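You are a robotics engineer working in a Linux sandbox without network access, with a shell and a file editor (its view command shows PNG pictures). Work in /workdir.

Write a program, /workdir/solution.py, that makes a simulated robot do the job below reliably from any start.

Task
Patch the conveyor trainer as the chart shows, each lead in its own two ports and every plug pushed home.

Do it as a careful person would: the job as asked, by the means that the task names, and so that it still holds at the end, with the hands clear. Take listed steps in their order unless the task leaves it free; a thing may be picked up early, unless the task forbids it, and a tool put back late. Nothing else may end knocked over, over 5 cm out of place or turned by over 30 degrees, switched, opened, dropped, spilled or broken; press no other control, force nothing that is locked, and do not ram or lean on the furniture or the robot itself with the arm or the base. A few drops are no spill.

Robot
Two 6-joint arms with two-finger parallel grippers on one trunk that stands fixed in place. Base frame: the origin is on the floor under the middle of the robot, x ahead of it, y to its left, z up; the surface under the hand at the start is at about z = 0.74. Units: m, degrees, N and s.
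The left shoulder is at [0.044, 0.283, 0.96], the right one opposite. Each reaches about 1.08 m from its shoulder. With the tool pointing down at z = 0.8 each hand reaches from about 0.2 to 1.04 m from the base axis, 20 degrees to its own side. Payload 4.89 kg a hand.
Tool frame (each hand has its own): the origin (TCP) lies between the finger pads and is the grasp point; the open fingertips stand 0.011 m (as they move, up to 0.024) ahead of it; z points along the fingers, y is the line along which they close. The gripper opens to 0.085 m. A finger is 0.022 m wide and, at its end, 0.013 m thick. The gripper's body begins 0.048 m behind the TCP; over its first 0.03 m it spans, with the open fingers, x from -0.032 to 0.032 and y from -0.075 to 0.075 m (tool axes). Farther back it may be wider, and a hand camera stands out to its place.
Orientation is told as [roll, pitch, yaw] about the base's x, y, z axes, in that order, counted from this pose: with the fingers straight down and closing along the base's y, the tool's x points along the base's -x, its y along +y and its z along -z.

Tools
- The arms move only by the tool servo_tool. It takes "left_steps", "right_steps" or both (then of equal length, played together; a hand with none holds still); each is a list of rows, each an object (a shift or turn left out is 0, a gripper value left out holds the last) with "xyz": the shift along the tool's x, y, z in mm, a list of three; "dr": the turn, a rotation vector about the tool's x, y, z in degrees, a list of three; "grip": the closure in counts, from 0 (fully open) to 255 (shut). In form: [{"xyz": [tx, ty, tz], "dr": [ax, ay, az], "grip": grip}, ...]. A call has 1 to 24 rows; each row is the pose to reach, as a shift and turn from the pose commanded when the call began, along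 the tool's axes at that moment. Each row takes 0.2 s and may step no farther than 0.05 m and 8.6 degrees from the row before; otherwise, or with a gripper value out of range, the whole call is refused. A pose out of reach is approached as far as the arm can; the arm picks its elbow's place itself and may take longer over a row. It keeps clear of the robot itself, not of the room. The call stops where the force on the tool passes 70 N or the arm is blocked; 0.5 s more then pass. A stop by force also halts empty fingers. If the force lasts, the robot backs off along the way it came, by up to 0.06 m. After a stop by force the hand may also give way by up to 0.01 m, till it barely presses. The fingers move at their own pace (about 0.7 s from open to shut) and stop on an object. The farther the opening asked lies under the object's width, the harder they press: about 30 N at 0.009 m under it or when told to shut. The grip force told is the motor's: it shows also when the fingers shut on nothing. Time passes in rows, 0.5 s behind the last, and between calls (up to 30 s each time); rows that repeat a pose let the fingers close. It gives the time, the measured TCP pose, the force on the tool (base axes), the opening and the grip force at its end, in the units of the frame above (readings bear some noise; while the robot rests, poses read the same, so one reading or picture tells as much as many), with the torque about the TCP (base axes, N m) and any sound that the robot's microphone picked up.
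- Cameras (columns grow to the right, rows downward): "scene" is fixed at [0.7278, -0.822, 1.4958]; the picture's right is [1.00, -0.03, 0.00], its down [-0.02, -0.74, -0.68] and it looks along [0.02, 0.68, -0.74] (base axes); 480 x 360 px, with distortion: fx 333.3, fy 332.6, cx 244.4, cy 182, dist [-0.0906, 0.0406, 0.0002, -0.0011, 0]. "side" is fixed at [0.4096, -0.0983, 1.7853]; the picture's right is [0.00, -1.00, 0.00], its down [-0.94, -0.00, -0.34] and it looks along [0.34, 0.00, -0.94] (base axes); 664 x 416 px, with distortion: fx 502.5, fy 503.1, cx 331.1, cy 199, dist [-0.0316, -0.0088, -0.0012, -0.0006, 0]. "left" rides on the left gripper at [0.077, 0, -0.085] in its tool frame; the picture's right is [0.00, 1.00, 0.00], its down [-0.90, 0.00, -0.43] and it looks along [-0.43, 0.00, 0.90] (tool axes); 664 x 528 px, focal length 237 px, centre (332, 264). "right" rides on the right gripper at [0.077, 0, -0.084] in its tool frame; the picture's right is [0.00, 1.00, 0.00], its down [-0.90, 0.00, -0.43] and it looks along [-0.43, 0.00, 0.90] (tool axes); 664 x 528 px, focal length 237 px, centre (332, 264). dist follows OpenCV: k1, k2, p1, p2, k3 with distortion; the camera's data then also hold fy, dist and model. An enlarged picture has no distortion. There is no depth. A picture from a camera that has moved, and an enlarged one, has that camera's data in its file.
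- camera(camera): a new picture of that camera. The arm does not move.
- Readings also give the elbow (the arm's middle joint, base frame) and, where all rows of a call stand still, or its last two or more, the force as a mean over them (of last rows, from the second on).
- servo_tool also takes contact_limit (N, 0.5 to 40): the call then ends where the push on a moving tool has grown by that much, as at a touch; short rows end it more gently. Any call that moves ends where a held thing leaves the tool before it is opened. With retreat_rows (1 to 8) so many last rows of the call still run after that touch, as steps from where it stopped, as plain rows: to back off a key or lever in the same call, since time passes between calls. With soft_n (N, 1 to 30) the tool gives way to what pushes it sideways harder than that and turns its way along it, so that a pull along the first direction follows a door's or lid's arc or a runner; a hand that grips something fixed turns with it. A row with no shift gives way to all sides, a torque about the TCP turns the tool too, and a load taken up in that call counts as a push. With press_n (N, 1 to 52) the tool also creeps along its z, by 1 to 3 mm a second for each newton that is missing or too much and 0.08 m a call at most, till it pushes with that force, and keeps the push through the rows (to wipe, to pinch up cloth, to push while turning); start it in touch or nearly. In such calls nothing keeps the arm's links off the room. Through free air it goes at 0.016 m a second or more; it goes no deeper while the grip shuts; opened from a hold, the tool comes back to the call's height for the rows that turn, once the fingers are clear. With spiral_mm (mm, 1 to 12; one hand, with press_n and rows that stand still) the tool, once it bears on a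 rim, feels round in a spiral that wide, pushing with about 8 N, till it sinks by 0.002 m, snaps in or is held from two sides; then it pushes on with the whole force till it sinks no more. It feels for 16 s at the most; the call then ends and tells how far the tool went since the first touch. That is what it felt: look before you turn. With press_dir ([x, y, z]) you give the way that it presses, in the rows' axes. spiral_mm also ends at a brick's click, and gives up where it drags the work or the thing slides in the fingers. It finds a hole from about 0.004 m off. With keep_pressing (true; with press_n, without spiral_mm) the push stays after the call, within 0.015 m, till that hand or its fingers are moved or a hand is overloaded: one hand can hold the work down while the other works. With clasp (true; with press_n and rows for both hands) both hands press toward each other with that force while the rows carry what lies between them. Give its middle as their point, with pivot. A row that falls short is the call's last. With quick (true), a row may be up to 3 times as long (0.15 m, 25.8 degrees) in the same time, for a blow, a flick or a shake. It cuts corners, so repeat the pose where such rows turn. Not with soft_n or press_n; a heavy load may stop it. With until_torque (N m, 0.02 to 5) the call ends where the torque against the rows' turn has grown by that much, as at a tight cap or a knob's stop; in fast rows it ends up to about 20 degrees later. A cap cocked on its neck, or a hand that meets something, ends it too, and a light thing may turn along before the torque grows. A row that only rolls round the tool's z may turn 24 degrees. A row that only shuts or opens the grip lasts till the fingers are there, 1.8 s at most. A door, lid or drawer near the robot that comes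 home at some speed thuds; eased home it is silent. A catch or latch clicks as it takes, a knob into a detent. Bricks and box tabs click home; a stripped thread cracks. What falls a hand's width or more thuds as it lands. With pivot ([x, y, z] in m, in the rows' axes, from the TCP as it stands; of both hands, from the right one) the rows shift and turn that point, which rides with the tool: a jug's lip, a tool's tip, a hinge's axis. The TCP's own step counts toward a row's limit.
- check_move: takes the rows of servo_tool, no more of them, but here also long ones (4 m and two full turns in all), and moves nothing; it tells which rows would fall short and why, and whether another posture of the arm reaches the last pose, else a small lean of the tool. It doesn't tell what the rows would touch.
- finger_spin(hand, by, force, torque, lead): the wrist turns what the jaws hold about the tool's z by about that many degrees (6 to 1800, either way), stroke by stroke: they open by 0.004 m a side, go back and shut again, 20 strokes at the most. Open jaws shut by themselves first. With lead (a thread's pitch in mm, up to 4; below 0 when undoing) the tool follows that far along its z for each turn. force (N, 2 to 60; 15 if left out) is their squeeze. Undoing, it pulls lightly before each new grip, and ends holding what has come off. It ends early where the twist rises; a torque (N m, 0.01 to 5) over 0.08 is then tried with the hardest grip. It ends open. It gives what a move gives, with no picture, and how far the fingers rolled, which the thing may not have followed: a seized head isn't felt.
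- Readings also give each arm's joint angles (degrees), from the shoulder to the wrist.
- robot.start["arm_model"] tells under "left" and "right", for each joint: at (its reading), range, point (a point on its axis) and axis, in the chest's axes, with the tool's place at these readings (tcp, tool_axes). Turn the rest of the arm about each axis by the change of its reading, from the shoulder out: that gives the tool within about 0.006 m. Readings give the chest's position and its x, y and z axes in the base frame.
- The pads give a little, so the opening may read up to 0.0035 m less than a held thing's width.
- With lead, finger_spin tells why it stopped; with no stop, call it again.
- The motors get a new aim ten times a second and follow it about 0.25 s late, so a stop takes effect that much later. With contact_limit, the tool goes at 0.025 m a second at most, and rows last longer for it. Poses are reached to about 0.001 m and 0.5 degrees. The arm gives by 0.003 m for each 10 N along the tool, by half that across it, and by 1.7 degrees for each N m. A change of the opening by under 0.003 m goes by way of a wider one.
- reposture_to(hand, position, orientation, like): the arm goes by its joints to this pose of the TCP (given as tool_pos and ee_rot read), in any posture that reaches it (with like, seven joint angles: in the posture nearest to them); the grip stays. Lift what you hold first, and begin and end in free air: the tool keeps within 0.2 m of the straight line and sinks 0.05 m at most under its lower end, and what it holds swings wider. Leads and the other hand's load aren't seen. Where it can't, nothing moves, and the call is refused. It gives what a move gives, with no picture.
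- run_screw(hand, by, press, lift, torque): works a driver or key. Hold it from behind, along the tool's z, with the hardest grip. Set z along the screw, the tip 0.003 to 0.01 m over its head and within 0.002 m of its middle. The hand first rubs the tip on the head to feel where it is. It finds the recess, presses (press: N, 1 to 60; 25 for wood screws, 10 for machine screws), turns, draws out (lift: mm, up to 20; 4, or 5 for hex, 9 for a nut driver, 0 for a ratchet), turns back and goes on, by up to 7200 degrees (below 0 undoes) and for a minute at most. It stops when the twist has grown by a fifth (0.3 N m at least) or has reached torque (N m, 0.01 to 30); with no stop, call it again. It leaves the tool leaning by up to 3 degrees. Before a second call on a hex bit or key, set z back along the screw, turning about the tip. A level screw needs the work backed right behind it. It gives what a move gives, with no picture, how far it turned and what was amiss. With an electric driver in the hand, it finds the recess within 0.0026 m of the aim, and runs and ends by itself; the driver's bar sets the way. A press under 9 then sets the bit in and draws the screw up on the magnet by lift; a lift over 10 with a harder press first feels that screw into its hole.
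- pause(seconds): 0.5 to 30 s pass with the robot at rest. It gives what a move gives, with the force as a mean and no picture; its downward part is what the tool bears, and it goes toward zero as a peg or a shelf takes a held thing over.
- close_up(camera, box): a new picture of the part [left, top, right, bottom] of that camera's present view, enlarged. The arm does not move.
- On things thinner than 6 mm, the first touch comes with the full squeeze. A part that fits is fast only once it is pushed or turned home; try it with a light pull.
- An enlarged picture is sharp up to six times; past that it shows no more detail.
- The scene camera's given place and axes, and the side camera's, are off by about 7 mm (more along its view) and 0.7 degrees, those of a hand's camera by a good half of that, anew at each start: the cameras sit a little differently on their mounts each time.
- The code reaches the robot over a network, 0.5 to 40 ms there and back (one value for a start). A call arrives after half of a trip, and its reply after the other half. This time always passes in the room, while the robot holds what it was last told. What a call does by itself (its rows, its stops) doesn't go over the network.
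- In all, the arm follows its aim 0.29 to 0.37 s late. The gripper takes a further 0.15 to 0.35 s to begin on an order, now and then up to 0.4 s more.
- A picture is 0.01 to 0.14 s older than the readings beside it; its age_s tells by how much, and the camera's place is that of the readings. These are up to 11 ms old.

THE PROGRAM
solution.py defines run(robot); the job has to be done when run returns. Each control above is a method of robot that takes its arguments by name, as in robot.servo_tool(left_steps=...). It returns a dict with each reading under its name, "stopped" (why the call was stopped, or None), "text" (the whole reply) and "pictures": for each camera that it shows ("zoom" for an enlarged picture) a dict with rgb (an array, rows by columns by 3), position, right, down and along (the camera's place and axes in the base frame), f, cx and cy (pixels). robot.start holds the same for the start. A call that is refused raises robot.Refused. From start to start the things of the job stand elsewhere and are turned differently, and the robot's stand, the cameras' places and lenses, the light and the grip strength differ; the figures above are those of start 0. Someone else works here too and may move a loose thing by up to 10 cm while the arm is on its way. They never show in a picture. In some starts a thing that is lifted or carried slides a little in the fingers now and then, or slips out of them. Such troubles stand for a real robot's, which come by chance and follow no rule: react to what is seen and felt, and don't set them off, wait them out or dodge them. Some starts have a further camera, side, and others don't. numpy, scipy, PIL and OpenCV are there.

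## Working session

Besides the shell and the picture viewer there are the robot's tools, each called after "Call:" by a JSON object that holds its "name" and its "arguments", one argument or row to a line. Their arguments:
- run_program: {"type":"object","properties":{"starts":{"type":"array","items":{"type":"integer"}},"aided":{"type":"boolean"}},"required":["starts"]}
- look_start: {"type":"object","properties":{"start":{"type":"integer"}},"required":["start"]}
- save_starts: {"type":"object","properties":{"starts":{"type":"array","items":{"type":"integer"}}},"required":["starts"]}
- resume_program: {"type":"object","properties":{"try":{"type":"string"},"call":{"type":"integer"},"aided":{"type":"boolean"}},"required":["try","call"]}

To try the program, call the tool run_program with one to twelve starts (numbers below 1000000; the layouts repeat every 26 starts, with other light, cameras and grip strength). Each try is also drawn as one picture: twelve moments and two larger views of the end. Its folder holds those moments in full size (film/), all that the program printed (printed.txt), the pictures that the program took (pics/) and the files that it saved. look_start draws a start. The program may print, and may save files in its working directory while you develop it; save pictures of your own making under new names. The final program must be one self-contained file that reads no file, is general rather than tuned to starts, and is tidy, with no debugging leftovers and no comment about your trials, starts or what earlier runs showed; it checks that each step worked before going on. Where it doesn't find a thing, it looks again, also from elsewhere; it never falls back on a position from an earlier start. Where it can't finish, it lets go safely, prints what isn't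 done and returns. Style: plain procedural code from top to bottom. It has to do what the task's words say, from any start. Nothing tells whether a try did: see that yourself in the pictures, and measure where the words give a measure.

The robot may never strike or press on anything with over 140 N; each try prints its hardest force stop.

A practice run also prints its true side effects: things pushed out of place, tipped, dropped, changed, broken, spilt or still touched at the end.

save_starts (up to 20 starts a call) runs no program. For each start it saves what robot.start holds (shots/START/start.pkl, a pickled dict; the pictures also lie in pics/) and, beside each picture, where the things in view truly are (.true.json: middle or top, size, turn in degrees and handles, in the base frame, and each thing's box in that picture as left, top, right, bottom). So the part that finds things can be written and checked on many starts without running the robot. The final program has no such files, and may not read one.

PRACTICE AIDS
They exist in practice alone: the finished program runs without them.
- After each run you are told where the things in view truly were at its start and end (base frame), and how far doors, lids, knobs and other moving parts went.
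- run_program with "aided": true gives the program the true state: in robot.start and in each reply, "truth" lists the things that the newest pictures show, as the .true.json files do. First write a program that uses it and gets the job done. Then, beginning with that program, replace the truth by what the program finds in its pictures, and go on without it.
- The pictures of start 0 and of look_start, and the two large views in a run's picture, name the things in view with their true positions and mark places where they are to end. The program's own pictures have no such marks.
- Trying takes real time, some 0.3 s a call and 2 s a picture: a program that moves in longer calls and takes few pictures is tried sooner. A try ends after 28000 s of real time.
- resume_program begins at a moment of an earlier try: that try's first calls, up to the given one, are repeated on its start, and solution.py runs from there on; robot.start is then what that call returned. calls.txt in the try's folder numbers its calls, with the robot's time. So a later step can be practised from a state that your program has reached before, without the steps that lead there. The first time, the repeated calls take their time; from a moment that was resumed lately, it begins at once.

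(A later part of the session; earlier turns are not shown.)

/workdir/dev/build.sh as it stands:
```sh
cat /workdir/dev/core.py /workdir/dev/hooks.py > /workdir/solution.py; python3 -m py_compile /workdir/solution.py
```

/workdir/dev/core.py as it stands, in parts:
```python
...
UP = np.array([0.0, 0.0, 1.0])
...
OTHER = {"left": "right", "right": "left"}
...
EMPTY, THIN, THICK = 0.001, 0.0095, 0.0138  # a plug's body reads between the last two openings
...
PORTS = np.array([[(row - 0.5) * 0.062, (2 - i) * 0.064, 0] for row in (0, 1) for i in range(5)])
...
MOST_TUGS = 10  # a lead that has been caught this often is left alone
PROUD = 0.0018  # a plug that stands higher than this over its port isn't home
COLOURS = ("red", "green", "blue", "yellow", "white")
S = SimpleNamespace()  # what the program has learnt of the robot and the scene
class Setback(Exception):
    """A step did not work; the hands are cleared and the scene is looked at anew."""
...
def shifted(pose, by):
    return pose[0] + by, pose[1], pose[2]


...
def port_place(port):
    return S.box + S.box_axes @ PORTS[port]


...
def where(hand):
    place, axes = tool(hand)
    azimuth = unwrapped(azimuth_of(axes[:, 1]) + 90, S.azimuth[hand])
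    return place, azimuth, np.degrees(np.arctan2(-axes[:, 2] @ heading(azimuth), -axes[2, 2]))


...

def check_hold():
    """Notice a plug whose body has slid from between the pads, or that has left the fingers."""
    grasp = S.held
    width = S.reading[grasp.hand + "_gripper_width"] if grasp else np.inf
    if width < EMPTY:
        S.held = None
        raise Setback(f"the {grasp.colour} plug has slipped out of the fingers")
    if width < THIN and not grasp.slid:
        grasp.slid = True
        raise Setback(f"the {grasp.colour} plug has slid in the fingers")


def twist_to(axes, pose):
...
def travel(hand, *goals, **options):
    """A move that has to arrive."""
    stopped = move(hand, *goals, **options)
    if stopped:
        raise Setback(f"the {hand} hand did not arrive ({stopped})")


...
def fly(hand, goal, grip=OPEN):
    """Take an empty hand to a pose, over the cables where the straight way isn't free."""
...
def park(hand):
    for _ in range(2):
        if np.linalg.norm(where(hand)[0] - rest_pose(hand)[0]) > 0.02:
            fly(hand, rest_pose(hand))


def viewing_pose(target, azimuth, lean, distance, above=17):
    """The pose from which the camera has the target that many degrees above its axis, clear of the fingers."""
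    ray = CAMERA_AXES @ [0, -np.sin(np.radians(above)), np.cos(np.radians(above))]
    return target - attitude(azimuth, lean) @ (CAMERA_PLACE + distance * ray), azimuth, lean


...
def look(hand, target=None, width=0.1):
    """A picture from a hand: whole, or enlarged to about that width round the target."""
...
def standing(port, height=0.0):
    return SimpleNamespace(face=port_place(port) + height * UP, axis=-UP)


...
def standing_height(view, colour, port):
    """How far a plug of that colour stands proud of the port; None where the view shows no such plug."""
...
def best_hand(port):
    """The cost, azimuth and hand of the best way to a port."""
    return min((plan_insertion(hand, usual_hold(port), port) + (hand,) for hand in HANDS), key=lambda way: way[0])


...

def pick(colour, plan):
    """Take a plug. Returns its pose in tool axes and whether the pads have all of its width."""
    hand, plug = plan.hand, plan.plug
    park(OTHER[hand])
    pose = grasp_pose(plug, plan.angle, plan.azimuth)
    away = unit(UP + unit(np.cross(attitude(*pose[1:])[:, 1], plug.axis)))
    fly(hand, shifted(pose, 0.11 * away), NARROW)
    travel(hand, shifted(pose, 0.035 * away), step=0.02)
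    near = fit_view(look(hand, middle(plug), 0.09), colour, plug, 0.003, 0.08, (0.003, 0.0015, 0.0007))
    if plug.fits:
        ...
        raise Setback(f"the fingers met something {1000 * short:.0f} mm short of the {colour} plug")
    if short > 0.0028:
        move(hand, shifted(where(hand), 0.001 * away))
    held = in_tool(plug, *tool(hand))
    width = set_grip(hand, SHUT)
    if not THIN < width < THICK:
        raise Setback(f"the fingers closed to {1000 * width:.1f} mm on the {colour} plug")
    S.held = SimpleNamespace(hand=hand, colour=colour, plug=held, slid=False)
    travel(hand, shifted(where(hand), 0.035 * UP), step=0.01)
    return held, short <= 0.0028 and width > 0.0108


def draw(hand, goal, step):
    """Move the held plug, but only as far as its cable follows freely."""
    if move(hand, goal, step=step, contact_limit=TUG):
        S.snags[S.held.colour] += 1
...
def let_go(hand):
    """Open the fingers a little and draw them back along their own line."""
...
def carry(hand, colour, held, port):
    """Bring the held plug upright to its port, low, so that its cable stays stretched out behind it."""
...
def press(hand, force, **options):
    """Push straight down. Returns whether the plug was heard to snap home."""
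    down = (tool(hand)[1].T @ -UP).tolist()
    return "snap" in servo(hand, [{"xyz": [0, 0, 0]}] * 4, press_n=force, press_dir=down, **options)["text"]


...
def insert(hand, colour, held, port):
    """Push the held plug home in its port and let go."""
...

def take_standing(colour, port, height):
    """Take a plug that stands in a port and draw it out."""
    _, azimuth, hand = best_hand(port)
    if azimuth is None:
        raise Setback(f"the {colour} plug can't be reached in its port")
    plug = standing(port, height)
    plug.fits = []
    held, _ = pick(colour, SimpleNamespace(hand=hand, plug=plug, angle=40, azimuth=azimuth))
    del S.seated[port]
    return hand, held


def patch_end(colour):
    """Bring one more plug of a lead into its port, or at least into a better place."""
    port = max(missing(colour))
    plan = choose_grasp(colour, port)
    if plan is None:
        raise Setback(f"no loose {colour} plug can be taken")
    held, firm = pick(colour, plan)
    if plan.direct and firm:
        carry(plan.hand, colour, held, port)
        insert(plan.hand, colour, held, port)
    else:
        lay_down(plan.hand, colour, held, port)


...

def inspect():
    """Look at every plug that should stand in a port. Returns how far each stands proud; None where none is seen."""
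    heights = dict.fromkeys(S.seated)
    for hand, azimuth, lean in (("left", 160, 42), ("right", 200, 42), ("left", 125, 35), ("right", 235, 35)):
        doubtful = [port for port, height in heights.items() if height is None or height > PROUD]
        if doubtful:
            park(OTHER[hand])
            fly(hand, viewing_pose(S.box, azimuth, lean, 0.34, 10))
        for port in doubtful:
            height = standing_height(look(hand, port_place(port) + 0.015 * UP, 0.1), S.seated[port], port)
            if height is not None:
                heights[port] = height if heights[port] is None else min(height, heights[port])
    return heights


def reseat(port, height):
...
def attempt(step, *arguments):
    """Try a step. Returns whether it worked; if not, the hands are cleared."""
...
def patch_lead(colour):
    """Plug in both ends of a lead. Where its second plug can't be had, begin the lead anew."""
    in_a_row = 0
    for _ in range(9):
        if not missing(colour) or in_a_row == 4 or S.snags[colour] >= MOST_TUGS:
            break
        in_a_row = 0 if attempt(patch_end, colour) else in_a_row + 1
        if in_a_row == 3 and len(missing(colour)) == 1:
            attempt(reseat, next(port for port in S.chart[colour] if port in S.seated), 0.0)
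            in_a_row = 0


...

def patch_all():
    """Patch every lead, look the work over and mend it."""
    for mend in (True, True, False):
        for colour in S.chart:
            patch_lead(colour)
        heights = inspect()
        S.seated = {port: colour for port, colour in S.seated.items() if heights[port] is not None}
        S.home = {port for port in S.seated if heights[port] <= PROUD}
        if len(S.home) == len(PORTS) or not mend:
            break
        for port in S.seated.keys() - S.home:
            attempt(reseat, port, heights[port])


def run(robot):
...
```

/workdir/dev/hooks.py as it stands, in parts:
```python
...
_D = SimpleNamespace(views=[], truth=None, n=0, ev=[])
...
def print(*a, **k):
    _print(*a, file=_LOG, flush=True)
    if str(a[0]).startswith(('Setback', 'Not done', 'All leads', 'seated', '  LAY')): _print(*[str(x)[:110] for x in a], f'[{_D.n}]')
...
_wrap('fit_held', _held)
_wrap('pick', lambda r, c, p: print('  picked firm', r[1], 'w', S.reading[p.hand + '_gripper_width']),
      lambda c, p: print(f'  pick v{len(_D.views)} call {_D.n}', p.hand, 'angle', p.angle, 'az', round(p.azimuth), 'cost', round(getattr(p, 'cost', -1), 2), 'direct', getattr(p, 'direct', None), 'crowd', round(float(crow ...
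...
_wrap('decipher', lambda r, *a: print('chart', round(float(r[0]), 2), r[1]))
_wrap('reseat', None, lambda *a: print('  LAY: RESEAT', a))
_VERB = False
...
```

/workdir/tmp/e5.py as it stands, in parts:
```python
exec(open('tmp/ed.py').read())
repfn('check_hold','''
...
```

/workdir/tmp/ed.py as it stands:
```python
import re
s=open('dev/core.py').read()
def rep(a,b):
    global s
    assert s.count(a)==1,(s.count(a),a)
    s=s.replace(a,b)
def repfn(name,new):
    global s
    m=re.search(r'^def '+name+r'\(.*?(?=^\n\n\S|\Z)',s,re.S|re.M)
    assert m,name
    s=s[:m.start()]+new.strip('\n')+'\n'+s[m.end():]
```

Call:
{"name": "run_program", "arguments": {
  "starts": [75],
  "aided": true
}}

```text
start 75: the program ran to its end; ended at 293 s after 223 calls; force stops 0; side effects: none; picture: runs/030_start75/film.png
truly, at the start (base frame, m): yellow lead middle [0.625, 0.171, 0.743]; yellow plug middle [0.634, 0.319, 0.746], turned 177.0 degrees; yellow plug middle [0.615, 0.022, 0.746], turned 177.0 degrees; blue lead middle [0.666, -0.281, 0.743]; blue plug middle [0.623, -0.139, 0.746], turned -163.0 degrees; blue plug middle [0.709, -0.423, 0.746], turned -163.0 degrees; green lead middle [0.666, 0.241, 0.743]; green plug middle [0.648, 0.388, 0.746], turned -172.0 degrees; green plug middle [0.685, 0.094, 0.746], turned -172.0 degrees; red lead middle [0.718, -0.244, 0.743]; red plug middle [0.668, -0.104, 0.746], turned -160.0 degrees; red plug middle [0.767, -0.384, 0.746], turned -160.0 degrees; white lead middle [0.737, 0.168, 0.743]; white plug middle [0.751, 0.316, 0.746], turned 175.0 degrees; white plug middle [0.723, 0.02, 0.746], turned 175.0 degrees
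truly, at the end (base frame, m): yellow lead middle [0.625, 0.171, 0.743]; yellow plug middle [0.634, 0.319, 0.746], turned 177.0 degrees; yellow plug middle [0.615, 0.022, 0.746], turned 177.0 degrees; blue lead middle [0.666, -0.281, 0.743]; blue plug middle [0.623, -0.139, 0.746], turned -163.0 degrees; blue plug middle [0.709, -0.423, 0.746], turned -163.0 degrees; green lead middle [0.666, 0.241, 0.743]; green plug middle [0.648, 0.388, 0.746], turned -172.0 degrees; green plug middle [0.685, 0.094, 0.746], turned -172.0 degrees; red lead middle [0.824, -0.067, 0.802]; red plug middle [0.871, -0.128, 0.789], turned 61.0 degrees; red plug middle [0.701, -0.054, 0.749], turned 121.0 degrees; white lead middle [0.737, 0.168, 0.743]; white plug middle [0.751, 0.316, 0.746], turned 175.0 degrees; white plug middle [0.723, 0.02, 0.746], turned 175.0 degrees
, 2)] z 0.8082 F [2.6, 1.7, 1.2] []
up 0.8 [] [(0.788, 2)] z 0.8082 F [0.5, 1.4, -0.3] []
up 0.8 [] [(0.788, 2)] z 0.8082 F [2.1, 2.1, -1.2] []
up 0.8 [] [(0.788, 2)] z 0.8082 F [0.7, 1.3, -1.7] []
HEIGHT after 3 [np.float64(0.9), np.float64(1.2)]
after 3 [(0.788, 1)] z 0.9525 F [0.2, -0.4, 0.1] []
grabbed [(0.788, 0)] z 0.8075 F [0.4, 0.2, 0.0] []
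up 0.8 [] [(0.788, 0)] z 0.8076 F [-1.2, 0.9, -3.9] []
up 0.8 [] [(0.788, 0)] z 0.8076 F [-2.6, -0.9, -3.5] []
up 0.8 [] [(0.789, 0)] z 0.8078 F [-1.3, 1.2, -5.7] []
up 0.8 [] [(0.791, 0)] z 0.8099 F [-2.2, 2.0, -7.8] []
HEIGHT after 4 [np.float64(3.2), np.float64(4.1)]
after 4 [(0.791, 1)] z 0.9541 F [-1.1, 0.5, -0.2] []
grabbed [(0.791, 1)] z 0.8077 F [0.6, 0.1, 0.6] []
snap False
pressed [(0.787, 0)] z 0.8041 F [-2.5, 1.1, 13.6] []
HEIGHT pushed [np.float64(0.1), np.float64(0.4)]
pushed [(0.787, 0)] z 0.9536 F [-1.4, 0.6, 0.1] []
grabbed [(0.788, 1)] z 0.8083 F [-1.8, -0.8, 0.6] []
up 0.8 [] [(0.788, 1)] z 0.8083 F [-1.1, -2.7, 0.0] []
up 0.8 [] [(0.788, 1)] z 0.8083 F [-2.0, -3.0, 0.4] []
up 0.8 [] [(0.788, 1)] z 0.8084 F [-1.0, -1.0, -1.9] []
up 0.8 [] [(0.788, 1)] z 0.8084 F [1.1, -3.8, -3.4] []
up 0.8 [] [(0.788, 1)] z 0.8084 F [-0.4, -3.3, -4.1] []
up 0.8 [] [(0.788, 1)] z 0.8068 F [0.8, -3.9, -6.0] []
up 0.8 [] [(0.788, 1)] z 0.8068 F [-1.2, -2.1, -7.6] []
up 0.8 [] [(0.788, 1)] z 0.8089 F [0.0, -3.1, -7.6] []
up 0.8 [] [(0.788, 1)] z 0.809 F [0.7, -3.0, -8.7] []
up -0.8 [] [(0.788, 1)] z 0.809 F [-2.6, -0.8, -7.0] []
up -0.8 [] [(0.788, 1)] z 0.809 F [-0.7, -2.1, -7.2] []
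up -0.8 [] [(0.788, 1)] z 0.809 F [-3.4, -0.8, -5.3] []
up -0.8 [] [(0.789, 1)] z 0.809 F [-3.1, -1.1, -5.7] []
up -0.8 [] [(0.789, 1)] z 0.809 F [-3.6, 0.5, -3.7] []
up -0.8 [] [(0.789, 1)] z 0.809 F [-5.1, -0.4, -2.0] []
up -0.8 [] [(0.789, 1)] z 0.809 F [-1.6, -1.6, -2.6] []
up -0.8 [] [(0.789, 1)] z 0.809 F [-4.4, -0.5, -1.1] []
up -0.8 [] [(0.789, 1)] z 0.8089 F [-2.9, -0.8, 0.5] []
up -0.8 [] [(0.789, 1)] z 0.8089 F [-1.8, -2.2, 0.7] []
up -0.8 [] [(0.789, 1)] z 0.8089 F [-3.4, -2.2, 3.4] []
up -0.8 [] [(0.789, 1)] z 0.8088 F [-3.7, -1.3, 4.1] []
HEIGHT end [np.float64(1.1), np.float64(1.4)]
end [(0.789, 1)] z 0.9557 F [-0.4, -0.1, -0.7] []
Not done: the white lead is not home in both of its ports.
Not done: the green lead is not home in both of its ports.
Not done: the yellow lead is not home in both of its ports.
Not done: the red lead is not home in both of its ports.
Not done: the blue lead is not home in both of its ports.
```

```bash
cd /workdir && cp dev/final_v2.py solution.py; cat runs/030_start75/printed.txt | cut -c1-140
```

```text
HEIGHT fresh [np.float64(0.2), np.float64(0.4)]
fresh [(0.788, 1)] z 0.9546 F [-0.4, -0.4, 0.1] []
grabbed [(0.788, 0)] z 0.8062 F [-0.2, 0.7, 1.0] []
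up 0.8 [] [(0.788, 1)] z 0.8063 F [-0.9, 1.3, -3.6] []
up 0.8 [] [(0.788, 1)] z 0.8071 F [-0.8, 2.0, -4.8] []
HEIGHT after 2 [np.float64(1.0), np.float64(1.5)]
after 2 [(0.788, 1)] z 0.9546 F [0.8, 0.3, 0.4] []
grabbed [(0.788, 2)] z 0.8082 F [2.6, 1.7, 1.2] []
up 0.8 [] [(0.788, 2)] z 0.8082 F [0.5, 1.4, -0.3] []
up 0.8 [] [(0.788, 2)] z 0.8082 F [2.1, 2.1, -1.2] []
up 0.8 [] [(0.788, 2)] z 0.8082 F [0.7, 1.3, -1.7] []
HEIGHT after 3 [np.float64(0.9), np.float64(1.2)]
after 3 [(0.788, 1)] z 0.9525 F [0.2, -0.4, 0.1] []
grabbed [(0.788, 0)] z 0.8075 F [0.4, 0.2, 0.0] []
up 0.8 [] [(0.788, 0)] z 0.8076 F [-1.2, 0.9, -3.9] []
up 0.8 [] [(0.788, 0)] z 0.8076 F [-2.6, -0.9, -3.5] []
up 0.8 [] [(0.789, 0)] z 0.8078 F [-1.3, 1.2, -5.7] []
up 0.8 [] [(0.791, 0)] z 0.8099 F [-2.2, 2.0, -7.8] []
HEIGHT after 4 [np.float64(3.2), np.float64(4.1)]
after 4 [(0.791, 1)] z 0.9541 F [-1.1, 0.5, -0.2] []
grabbed [(0.791, 1)] z 0.8077 F [0.6, 0.1, 0.6] []
snap False
pressed [(0.787, 0)] z 0.8041 F [-2.5, 1.1, 13.6] []
HEIGHT pushed [np.float64(0.1), np.float64(0.4)]
pushed [(0.787, 0)] z 0.9536 F [-1.4, 0.6, 0.1] []
grabbed [(0.788, 1)] z 0.8083 F [-1.8, -0.8, 0.6] []
up 0.8 [] [(0.788, 1)] z 0.8083 F [-1.1, -2.7, 0.0] []
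up 0.8 [] [(0.788, 1)] z 0.8083 F [-2.0, -3.0, 0.4] []
up 0.8 [] [(0.788, 1)] z 0.8084 F [-1.0, -1.0, -1.9] []
up 0.8 [] [(0.788, 1)] z 0.8084 F [1.1, -3.8, -3.4] []
up 0.8 [] [(0.788, 1)] z 0.8084 F [-0.4, -3.3, -4.1] []
up 0.8 [] [(0.788, 1)] z 0.8068 F [0.8, -3.9, -6.0] []
up 0.8 [] [(0.788, 1)] z 0.8068 F [-1.2, -2.1, -7.6] []
up 0.8 [] [(0.788, 1)] z 0.8089 F [0.0, -3.1, -7.6] []
up 0.8 [] [(0.788, 1)] z 0.809 F [0.7, -3.0, -8.7] []
up -0.8 [] [(0.788, 1)] z 0.809 F [-2.6, -0.8, -7.0] []
up -0.8 [] [(0.788, 1)] z 0.809 F [-0.7, -2.1, -7.2] []
up -0.8 [] [(0.788, 1)] z 0.809 F [-3.4, -0.8, -5.3] []
up -0.8 [] [(0.789, 1)] z 0.809 F [-3.1, -1.1, -5.7] []
up -0.8 [] [(0.789, 1)] z 0.809 F [-3.6, 0.5, -3.7] []
up -0.8 [] [(0.789, 1)] z 0.809 F [-5.1, -0.4, -2.0] []
up -0.8 [] [(0.789, 1)] z 0.809 F [-1.6, -1.6, -2.6] []
up -0.8 [] [(0.789, 1)] z 0.809 F [-4.4, -0.5, -1.1] []
up -0.8 [] [(0.789, 1)] z 0.8089 F [-2.9, -0.8, 0.5] []
up -0.8 [] [(0.789, 1)] z 0.8089 F [-1.8, -2.2, 0.7] []
up -0.8 [] [(0.789, 1)] z 0.8089 F [-3.4, -2.2, 3.4] []
up -0.8 [] [(0.789, 1)] z 0.8088 F [-3.7, -1.3, 4.1] []
HEIGHT end [np.float64(1.1), np.float64(1.4)]
end [(0.789, 1)] z 0.9557 F [-0.4, -0.1, -0.7] []
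Not done: the white lead is not home in both of its ports.
Not done: the green lead is not home in both of its ports.
Not done: the yellow lead is not home in both of its ports.
Not done: the red lead is not home in both of its ports.
Not done: the blue lead is not home in both of its ports.
```

```bash
cd /workdir && cat > tmp/e6.py <<'E'
exec(open('tmp/ed.py').read())
rep('PROUD = 0.0018  #','PROUD = 0.001  #')
rep('''def pick(colour, plan):
    """Take a plug. Returns''','''def grasp(colour, plan):
    """Close the fingers on a plug. Returns''')
rep('''    travel(hand, shifted(where(hand), 0.035 * UP), step=0.01)
    return held, short <= 0.0028 and width > 0.0108
''','''    return held, short <= 0.0028 and width > 0.0108


def lift(hand):
    travel(hand, shifted(where(hand), 0.035 * UP), step=0.01)
''')
rep('''    held, firm = pick(colour, plan)
''','''    held, firm = grasp(colour, plan)
    lift(plan.hand)
''')
repfn('check_hold','''
def check_hold():
    """Notice a plug whose body has slid from between the pads, or that has left the fingers."""
    load = S.held
    width = S.reading[load.hand + "_gripper_width"] if load else np.inf
    if width < EMPTY:
        S.held = None
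        raise Setback(f"the {load.colour} plug has slipped out of the fingers")
    if width < THIN and not load.slid:
        load.slid = True
        raise Setback(f"the {load.colour} plug has slid in the fingers")
''')
repfn('take_standing','''
def grasp_standing(port, height):
    """Close the fingers on a plug that stands in a port. Returns the hand and the plug's pose in tool axes."""
    _, azimuth, hand = best_hand(port)
    if azimuth is None:
        raise Setback(f"the {S.seated[port]} plug can't be reached in its port")
    plug = standing(port, height)
    plug.fits = []
    return hand, grasp(S.seated[port], SimpleNamespace(hand=hand, plug=plug, angle=40, azimuth=azimuth))[0]


def push_home(port, height):
    """Push on a plug that stands proud of its port."""
    hand, _ = grasp_standing(port, height)
    press(hand, 18)
    let_go(hand)


def lay_out_anew(colour):
    """Draw a lead's first plug out of its port and plug it in again, which lays the other one out afresh."""
    port = next(port for port in S.chart[colour] if port in S.seated)
    hand, held = grasp_standing(port, 0.0)
    lift(hand)
    del S.seated[port]
    carry(hand, colour, held, port)
    insert(hand, colour, held, port)
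''')
m=re.search(r'^def reseat\(.*?(?=^def )',s,re.S|re.M); s=s[:m.start()]+s[m.end():]
rep('attempt(reseat, next(port for port in S.chart[colour] if port in S.seated), 0.0)','attempt(lay_out_anew, colour)')
repfn('inspect','''
def inspect():
    """Look at the plugs in the ports from two sides or more. Returns how far each that is seen stands proud."""
    heights = {port: [] for port in S.seated}
    for hand, azimuth, lean in (("left", 160, 42), ("right", 200, 42), ("left", 125, 35), ("right", 235, 35)):
        doubtful = [port for port, seen in heights.items() if len(seen) < 2 or max(seen) > PROUD]
        if doubtful:
            park(OTHER[hand])
            fly(hand, viewing_pose(S.box, azimuth, lean, 0.34, 10))
        for port in doubtful:
            height = standing_height(look(hand, port_place(port) + 0.015 * UP, 0.1), S.seated[port], port)
            if height is not None:
                heights[port].append(height)
    return {port: np.median(seen) for port, seen in heights.items() if seen}
''')
repfn('patch_all','''
def patch_all():
    """Patch every lead, look the work over and mend it."""
    for mend in (True, True, True, False):
        for colour in S.chart:
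            patch_lead(colour)
        heights = inspect()
        S.seated = {port: S.seated[port] for port in heights}
        S.home = {port for port in heights if heights[port] <= PROUD}
        if len(S.home) == len(PORTS) or not mend:
            break
        for port in heights.keys() - S.home:
            attempt(push_home, port, heights[port])
''')
open('dev/core.py','w').write(s)
E
python3 tmp/e6.py && sed -i "s/_wrap('pick'/_wrap('grasp'/; s/_wrap('reseat'/_wrap('lay_out_anew'/" dev/hooks.py && sh dev/build.sh && cat >> solution.py <<'E'

_patch_all = patch_all
def _zs(tag):
    S.robot.camera(camera="scene"); S.robot.camera(camera="left")
    _print(tag, sorted(round(1000 * t["centre"][2]) for t in _D.truth if t["name"].endswith("plug")))
def patch_all():
    _patch_all()
    h = inspect(); _print("H", [round(1000 * float(h.get(p, 9)), 1) for p in range(10)])
    for port in range(10):
        print("PUSH", port, best_hand(port))
        attempt(push_home, port, 0.0)
    h = inspect(); _print("H", [round(1000 * float(h.get(p, 9)), 1) for p in range(10)])
    _print("cost", [round(float(best_hand(p)[0]), 2) for p in range(10)])
E
python3 -m py_compile solution.py; grep -n "grasp\b" dev/core.py | head -20
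```

```text
881:def plan_grasp(colour, plug, port):
902:def choose_grasp(colour, port):
906:        plan = plan_grasp(colour, rough, port)
916:            plans.append(plan_grasp(colour, plug, port))
962:def grasp(colour, plan):
1042:        raise Setback("the port can't be reached with this grasp")
1133:    return hand, grasp(S.seated[port], SimpleNamespace(hand=hand, plug=plug, angle=40, azimuth=azimuth))[0]
1156:    plan = choose_grasp(colour, port)
1159:    held, firm = grasp(colour, plan)
```

Call:
{"name": "run_program", "arguments": {
  "starts": [75,72,65,68],
  "aided": true
}}

```text
start 75: the program ran to its end; ended at 1123 s after 647 calls; force stops 0; side effects: none; picture: runs/031_start75/film.png
truly, at the start (base frame, m): yellow lead middle [0.625, 0.171, 0.743]; yellow plug middle [0.634, 0.319, 0.746], turned 177.0 degrees; yellow plug middle [0.615, 0.022, 0.746], turned 177.0 degrees; blue lead middle [0.666, -0.281, 0.743]; blue plug middle [0.623, -0.139, 0.746], turned -163.0 degrees; blue plug middle [0.709, -0.423, 0.746], turned -163.0 degrees; green lead middle [0.666, 0.241, 0.743]; green plug middle [0.648, 0.388, 0.746], turned -172.0 degrees; green plug middle [0.685, 0.094, 0.746], turned -172.0 degrees; red lead middle [0.718, -0.244, 0.743]; red plug middle [0.668, -0.104, 0.746], turned -160.0 degrees; red plug middle [0.767, -0.384, 0.746], turned -160.0 degrees; white lead middle [0.737, 0.168, 0.743]; white plug middle [0.751, 0.316, 0.746], turned 175.0 degrees; white plug middle [0.723, 0.02, 0.746], turned 175.0 degrees
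truly, at the end (base frame, m): yellow lead middle [0.843, 0.058, 0.831]; yellow plug middle [0.871, 0.064, 0.788], turned -55.0 degrees; yellow plug middle [0.809, 0.128, 0.788], turned -143.0 degrees; blue lead middle [0.863, 0.063, 0.842]; blue plug middle [0.871, 0.128, 0.788], turned -75.0 degrees; blue plug middle [0.809, 0.064, 0.788], turned -140.0 degrees; green lead middle [0.88, -0.046, 0.84]; green plug middle [0.871, 0.0, 0.788], turned -53.0 degrees; green plug middle [0.809, -0.064, 0.788], turned -134.0 degrees; red lead middle [0.87, -0.07, 0.836]; red plug middle [0.871, -0.129, 0.788], turned 63.0 degrees; red plug middle [0.809, 0.0, 0.788], turned 115.0 degrees; white lead middle [0.877, -0.113, 0.829]; white plug middle [0.871, -0.064, 0.788], turned -53.0 degrees; white plug middle [0.809, -0.128, 0.788], turned -132.0 degrees
Setback: the white plug has slipped out of the fingers. [68]
Setback: the yellow plug has slipped out of the fingers. [171]
Setback: the blue plug has slipped out of the fingers. [306]
  LAY DOWN call 325 [325]
H [0.2, 0.1, 0.2, 0.2, -0.0, -0.8, 0.3, 0.3, 0.3, 0.6]
H [0.2, 0.3, 0.2, 0.0, -0.2, -0.5, 0.6, 0.1, -0.1, 0.5]
cost [0.01, 0.01, 0.01, 0.01, 0.01, 0.04, 0.42, 0.5, 0.34, 0.04]
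All leads are patched as the chart shows. [647]
seated 10 real 936 cpu 73 [647]

start 72: the program ran to its end; ended at 1020 s after 547 calls; force stops 0; side effects: none; picture: runs/031_start72/film.png
truly, at the start (base frame, m): yellow lead middle [0.678, 0.104, 0.743]; yellow plug middle [0.683, 0.252, 0.746], turned 178.0 degrees; yellow plug middle [0.671, -0.045, 0.746], turned 178.0 degrees; blue lead middle [0.781, -0.386, 0.743]; blue plug middle [0.806, -0.24, 0.746], turned 172.0 degrees; blue plug middle [0.75, -0.532, 0.746], turned 168.0 degrees; green lead middle [0.811, 0.176, 0.743]; green plug middle [0.817, 0.324, 0.746], turned 175.0 degrees; green plug middle [0.813, 0.028, 0.746], turned -178.0 degrees; red lead middle [0.723, -0.327, 0.743]; red plug middle [0.718, -0.179, 0.746], turned -178.0 degrees; red plug middle [0.724, -0.475, 0.746], turned 179.0 degrees; white lead middle [0.771, 0.093, 0.743]; white plug middle [0.759, 0.242, 0.746], turned -175.0 degrees; white plug middle [0.789, -0.054, 0.746], turned -171.0 degrees
truly, at the end (base frame, m): yellow lead middle [0.892, -0.041, 0.828]; yellow plug middle [0.859, 0.028, 0.788], turned 51.0 degrees; yellow plug middle [0.921, -0.036, 0.788], turned 125.0 degrees; blue lead middle [0.915, -0.025, 0.836]; blue plug middle [0.921, 0.028, 0.788], turned -67.0 degrees; blue plug middle [0.859, -0.036, 0.788], turned -52.0 degrees; green lead middle [0.922, -0.156, 0.839]; green plug middle [0.921, -0.1, 0.788], turned -56.0 degrees; green plug middle [0.859, -0.164, 0.788], turned -129.0 degrees; red lead middle [0.926, -0.159, 0.838]; red plug middle [0.921, -0.228, 0.788], turned 66.0 degrees; red plug middle [0.859, -0.1, 0.788], turned 139.0 degrees; white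 lead middle [0.902, -0.162, 0.827]; white plug middle [0.921, -0.164, 0.788], turned 54.0 degrees; white plug middle [0.859, -0.228, 0.788], turned 139.0 degrees
  LAY DOWN call 268 [268]
Setback: the blue plug has slipped out of the fingers. [269]
  LAY DOWN call 286 [286]
Setback: the blue plug has slipped out of the fingers. [339]
H [0.5, 0.3, 0.2, 0.2, -0.1, -0.1, 0.0, 0.2, -0.7, 0.4]
Setback: the fingers met something 13 mm short of the white plug. [502]
H [0.3, 0.1, 0.2, 0.5, 0.2, -0.3, 0.2, -0.0, 0.6, 0.2]
cost [0.01, 0.01, 0.01, 0.01, 0.01, 0.04, 0.42, 0.5, 0.34, 0.04]
All leads are patched as the chart shows. [547]
seated 10 real 849 cpu 61 [547]

start 65: the program ran to its end; ended at 885 s after 475 calls; force stops 0; side effects: none; picture: runs/031_start65/film.png
truly, at the start (base frame, m): yellow lead middle [0.618, 0.261, 0.743]; yellow plug middle [0.618, 0.41, 0.746], turned -179.0 degrees; yellow plug middle [0.619, 0.113, 0.746], turned -179.0 degrees; blue lead middle [0.634, -0.102, 0.743]; blue plug middle [0.636, 0.046, 0.746], turned 180.0 degrees; blue plug middle [0.633, -0.251, 0.746], turned 180.0 degrees; green lead middle [0.651, 0.33, 0.743]; green plug middle [0.654, 0.478, 0.746], turned 180.0 degrees; green plug middle [0.649, 0.181, 0.746], turned 180.0 degrees; red lead middle [0.736, -0.155, 0.743]; red plug middle [0.706, -0.01, 0.746], turned -168.0 degrees; red plug middle [0.766, -0.301, 0.746], turned -168.0 degrees; white lead middle [0.72, 0.217, 0.743]; white plug middle [0.751, 0.363, 0.746], turned 169.0 degrees; white plug middle [0.689, 0.072, 0.746], turned 169.0 degrees
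truly, at the end (base frame, m): yellow lead middle [0.848, 0.158, 0.814]; yellow plug middle [0.809, 0.228, 0.788], turned 37.0 degrees; yellow plug middle [0.871, 0.164, 0.788], turned 127.0 degrees; blue lead middle [0.865, 0.16, 0.836]; blue plug middle [0.871, 0.228, 0.788], turned -67.0 degrees; blue plug middle [0.809, 0.164, 0.788], turned -141.0 degrees; green lead middle [0.873, 0.048, 0.846]; green plug middle [0.871, 0.1, 0.788], turned -57.0 degrees; green plug middle [0.809, 0.036, 0.788], turned -141.0 degrees; red lead middle [0.854, 0.033, 0.836]; red plug middle [0.809, 0.1, 0.788], turned -57.0 degrees; red plug middle [0.871, -0.029, 0.788], turned -113.0 degrees; white lead middle [0.878, -0.012, 0.827]; white plug middle [0.871, 0.036, 0.788], turned -54.0 degrees; white plug middle [0.809, -0.028, 0.788], turned -139.0 degrees
H [0.3, -0.0, 0.0, 0.4, -1.0, 0.3, 0.7, 0.5, 0.7, 0.3]
H [0.2, 0.1, 0.3, 0.0, -1.6, -0.4, 0.4, 0.5, -0.1, -0.1]
cost [0.01, 0.01, 0.01, 0.01, 0.01, 0.04, 0.42, 0.5, 0.34, 0.04]
All leads are patched as the chart shows. [475]
seated 10 real 754 cpu 54 [475]

start 68: the program ran to its end; ended at 891 s after 479 calls; force stops 0; side effects: none; picture: runs/031_start68/film.png
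truly, at the start (base frame, m): yellow lead middle [0.619, 0.125, 0.743]; yellow plug middle [0.618, 0.273, 0.746], turned -179.0 degrees; yellow plug middle [0.62, -0.024, 0.746], turned -179.0 degrees; blue lead middle [0.643, -0.243, 0.743]; blue plug middle [0.639, -0.095, 0.746], turned -178.0 degrees; blue plug middle [0.647, -0.392, 0.746], turned -178.0 degrees; green lead middle [0.679, 0.124, 0.743]; green plug middle [0.683, 0.273, 0.746], turned 179.0 degrees; green plug middle [0.676, -0.024, 0.746], turned 179.0 degrees; red lead middle [0.723, -0.329, 0.743]; red plug middle [0.734, -0.181, 0.746], turned 176.0 degrees; red plug middle [0.712, -0.478, 0.746], turned 176.0 degrees; white lead middle [0.745, 0.161, 0.743]; white plug middle [0.771, 0.307, 0.746], turned 171.0 degrees; white plug middle [0.719, 0.015, 0.746], turned 171.0 degrees
truly, at the end (base frame, m): yellow lead middle [0.847, -0.04, 0.827]; yellow plug middle [0.871, -0.036, 0.788], turned -53.0 degrees; yellow plug middle [0.809, 0.028, 0.788], turned -135.0 degrees; blue lead middle [0.864, -0.037, 0.84]; blue plug middle [0.809, -0.036, 0.788], turned 47.0 degrees; blue plug middle [0.871, 0.029, 0.788], turned 114.0 degrees; green lead middle [0.868, -0.156, 0.85]; green plug middle [0.809, -0.164, 0.788], turned 43.0 degrees; green plug middle [0.871, -0.1, 0.788], turned 125.0 degrees; red lead middle [0.841, -0.166, 0.82]; red plug middle [0.809, -0.1, 0.788], turned -61.0 degrees; red plug middle [0.871, -0.228, 0.788], turned -114.0 degrees; white lead middle [0.878, -0.211, 0.826]; white plug middle [0.871, -0.164, 0.788], turned -55.0 degrees; white plug middle [0.809, -0.228, 0.788], turned -132.0 degrees
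H [-0.0, 0.2, -0.0, 0.2, -0.1, -0.1, -0.2, 0.4, 0.4, 0.4]
Setback: the fingers met something 13 mm short of the white plug. [436]
H [0.1, -0.1, 0.2, 0.5, 0.3, -0.3, 0.9, 0.2, 0.3, 0.3]
cost [0.01, 0.01, 0.01, 0.01, 0.01, 0.04, 0.42, 0.5, 0.34, 0.04]
All leads are patched as the chart shows. [479]
seated 10 real 760 cpu 54 [479]
```

```bash
cd /workdir && cat > tmp/c4.py <<'E'
import glob,collections,re,numpy as np
d=collections.defaultdict(list)
for f in sorted(glob.glob('runs/031_*/log.txt')):
    cnt=collections.Counter()
    for l in open(f):
        if l.startswith('  stand'):
            _,v,c,p,h=l.split(); k=cnt[p]; cnt[p]+=1
            d[c,int(p)].append(h)
        elif l.startswith(('PUSH 0','==')): pass
for k in sorted(d): print(k,' '.join(d[k]))
E
python3 tmp/c4.py; grep -h "stand v" runs/031_start65/log.txt | grep white
```

```text
('blue', 1) 0.1 0.1 -0.1 0.0 0.1 0.2 -0.2 -0.0 0.5 -0.1 -0.2 0.0 0.4 0.3 0.4 0.2 -0.1 0.2 0.3 0.2 0.3 0.1 0.4 0.3 0.1 0.1 0.5 0.2
('blue', 5) 0.2 0.1 0.2 0.3 0.1 -1.0 -0.2 0.3 0.6 -0.8 0.3 -1.0 0.7 -0.8 0.8 -1.0 0.3 -1.0 2.0 0.6 0.2 2.3 0.9 -1.1 -0.6 -1.0 -0.6 -1.1 0.1 -1.0
('green', 3) 0.2 0.1 0.2 0.7 -0.1 0.1 0.1 0.2 0.1 0.3 0.3 0.7 0.1 0.0 0.3 0.1 0.4 0.6 0.4 0.1 0.0 0.1 0.1 0.6 -0.0 0.5 0.1 -0.1
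('green', 7) 0.7 0.4 0.6 0.4 0.3 0.7 0.2 0.2 0.3 0.4 0.4 -0.1 0.5 -0.1 0.2 0.2 0.1 -0.1 0.3 0.4 0.2 0.2 0.2 0.3 0.3 0.2 -0.0 0.2
('red', 2) 0.1 0.2 -0.1 0.2 0.4 0.2 -0.1 0.1 -0.1 0.0 0.3 0.1 0.2 0.3 0.1 0.3 0.2 0.2 0.3 0.2 0.0 0.1 0.2 0.1 0.3 0.2 0.1 0.2
('red', 9) -0.8 -0.5 0.2 0.4 0.2 -0.4 0.5 0.1 0.3 0.4 0.2 0.3 0.6 0.3 0.3 0.5 -0.0 0.3 0.6 0.7 0.5 2.2 0.5 -0.0 0.5 2.2 0.4 -0.3 0.6 0.6 0.5 1.3 0.5 -0.3
('white', 4) 0.2 -2.0 0.1 -2.0 -1.2 -2.0 -0.1 0.8 -0.1 -0.0 0.9 -0.2 1.1 0.4 0.9 -0.3 0.1 -0.2 1.1 0.4 0.1 -0.2 0.1 0.1 0.1 0.8 0.1 -0.1 -0.0 -0.0 -0.2 -0.3
('white', 8) 0.9 0.3 1.0 0.3 -0.0 -0.2 0.6 0.9 0.3 0.5 0.0 0.5 0.2 -0.3 0.2 -1.5 -0.0 1.3 -0.2 2.4 -0.0 0.1 0.0 2.1 0.7 1.5 0.7 -0.1 0.7 -0.1 0.1 -0.3
('yellow', 0) 0.3 -0.1 0.4 0.2 0.4 0.0 0.0 0.1 -0.0 -0.0 0.3 -0.2 0.6 0.4 0.7 0.4 0.6 -0.0 0.5 -0.2 0.4 -0.1 0.7 0.5 0.5 -0.1 0.4 -0.1
('yellow', 6) 0.7 0.8 0.6 0.9 -0.2 1.0 -0.1 -0.0 -0.3 -0.1 1.1 -0.9 1.1 0.6 0.2 0.4 -0.1 0.1 0.3 0.1 0.2 0.8 0.9 0.8 0.8 0.6 -0.0 0.7 0.9 0.2
  stand v80 white 8 0.9
  stand v81 white 4 0.2
  stand v90 white 8 0.3
  stand v91 white 4 -2.0
  stand v100 white 8 1.0
  stand v101 white 4 0.1
  stand v110 white 8 0.3
  stand v111 white 4 -2.0
  stand v130 white 8 -0.0
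  stand v131 white 4 -1.2
  stand v140 white 8 -0.2
  stand v141 white 4 -2.0
```

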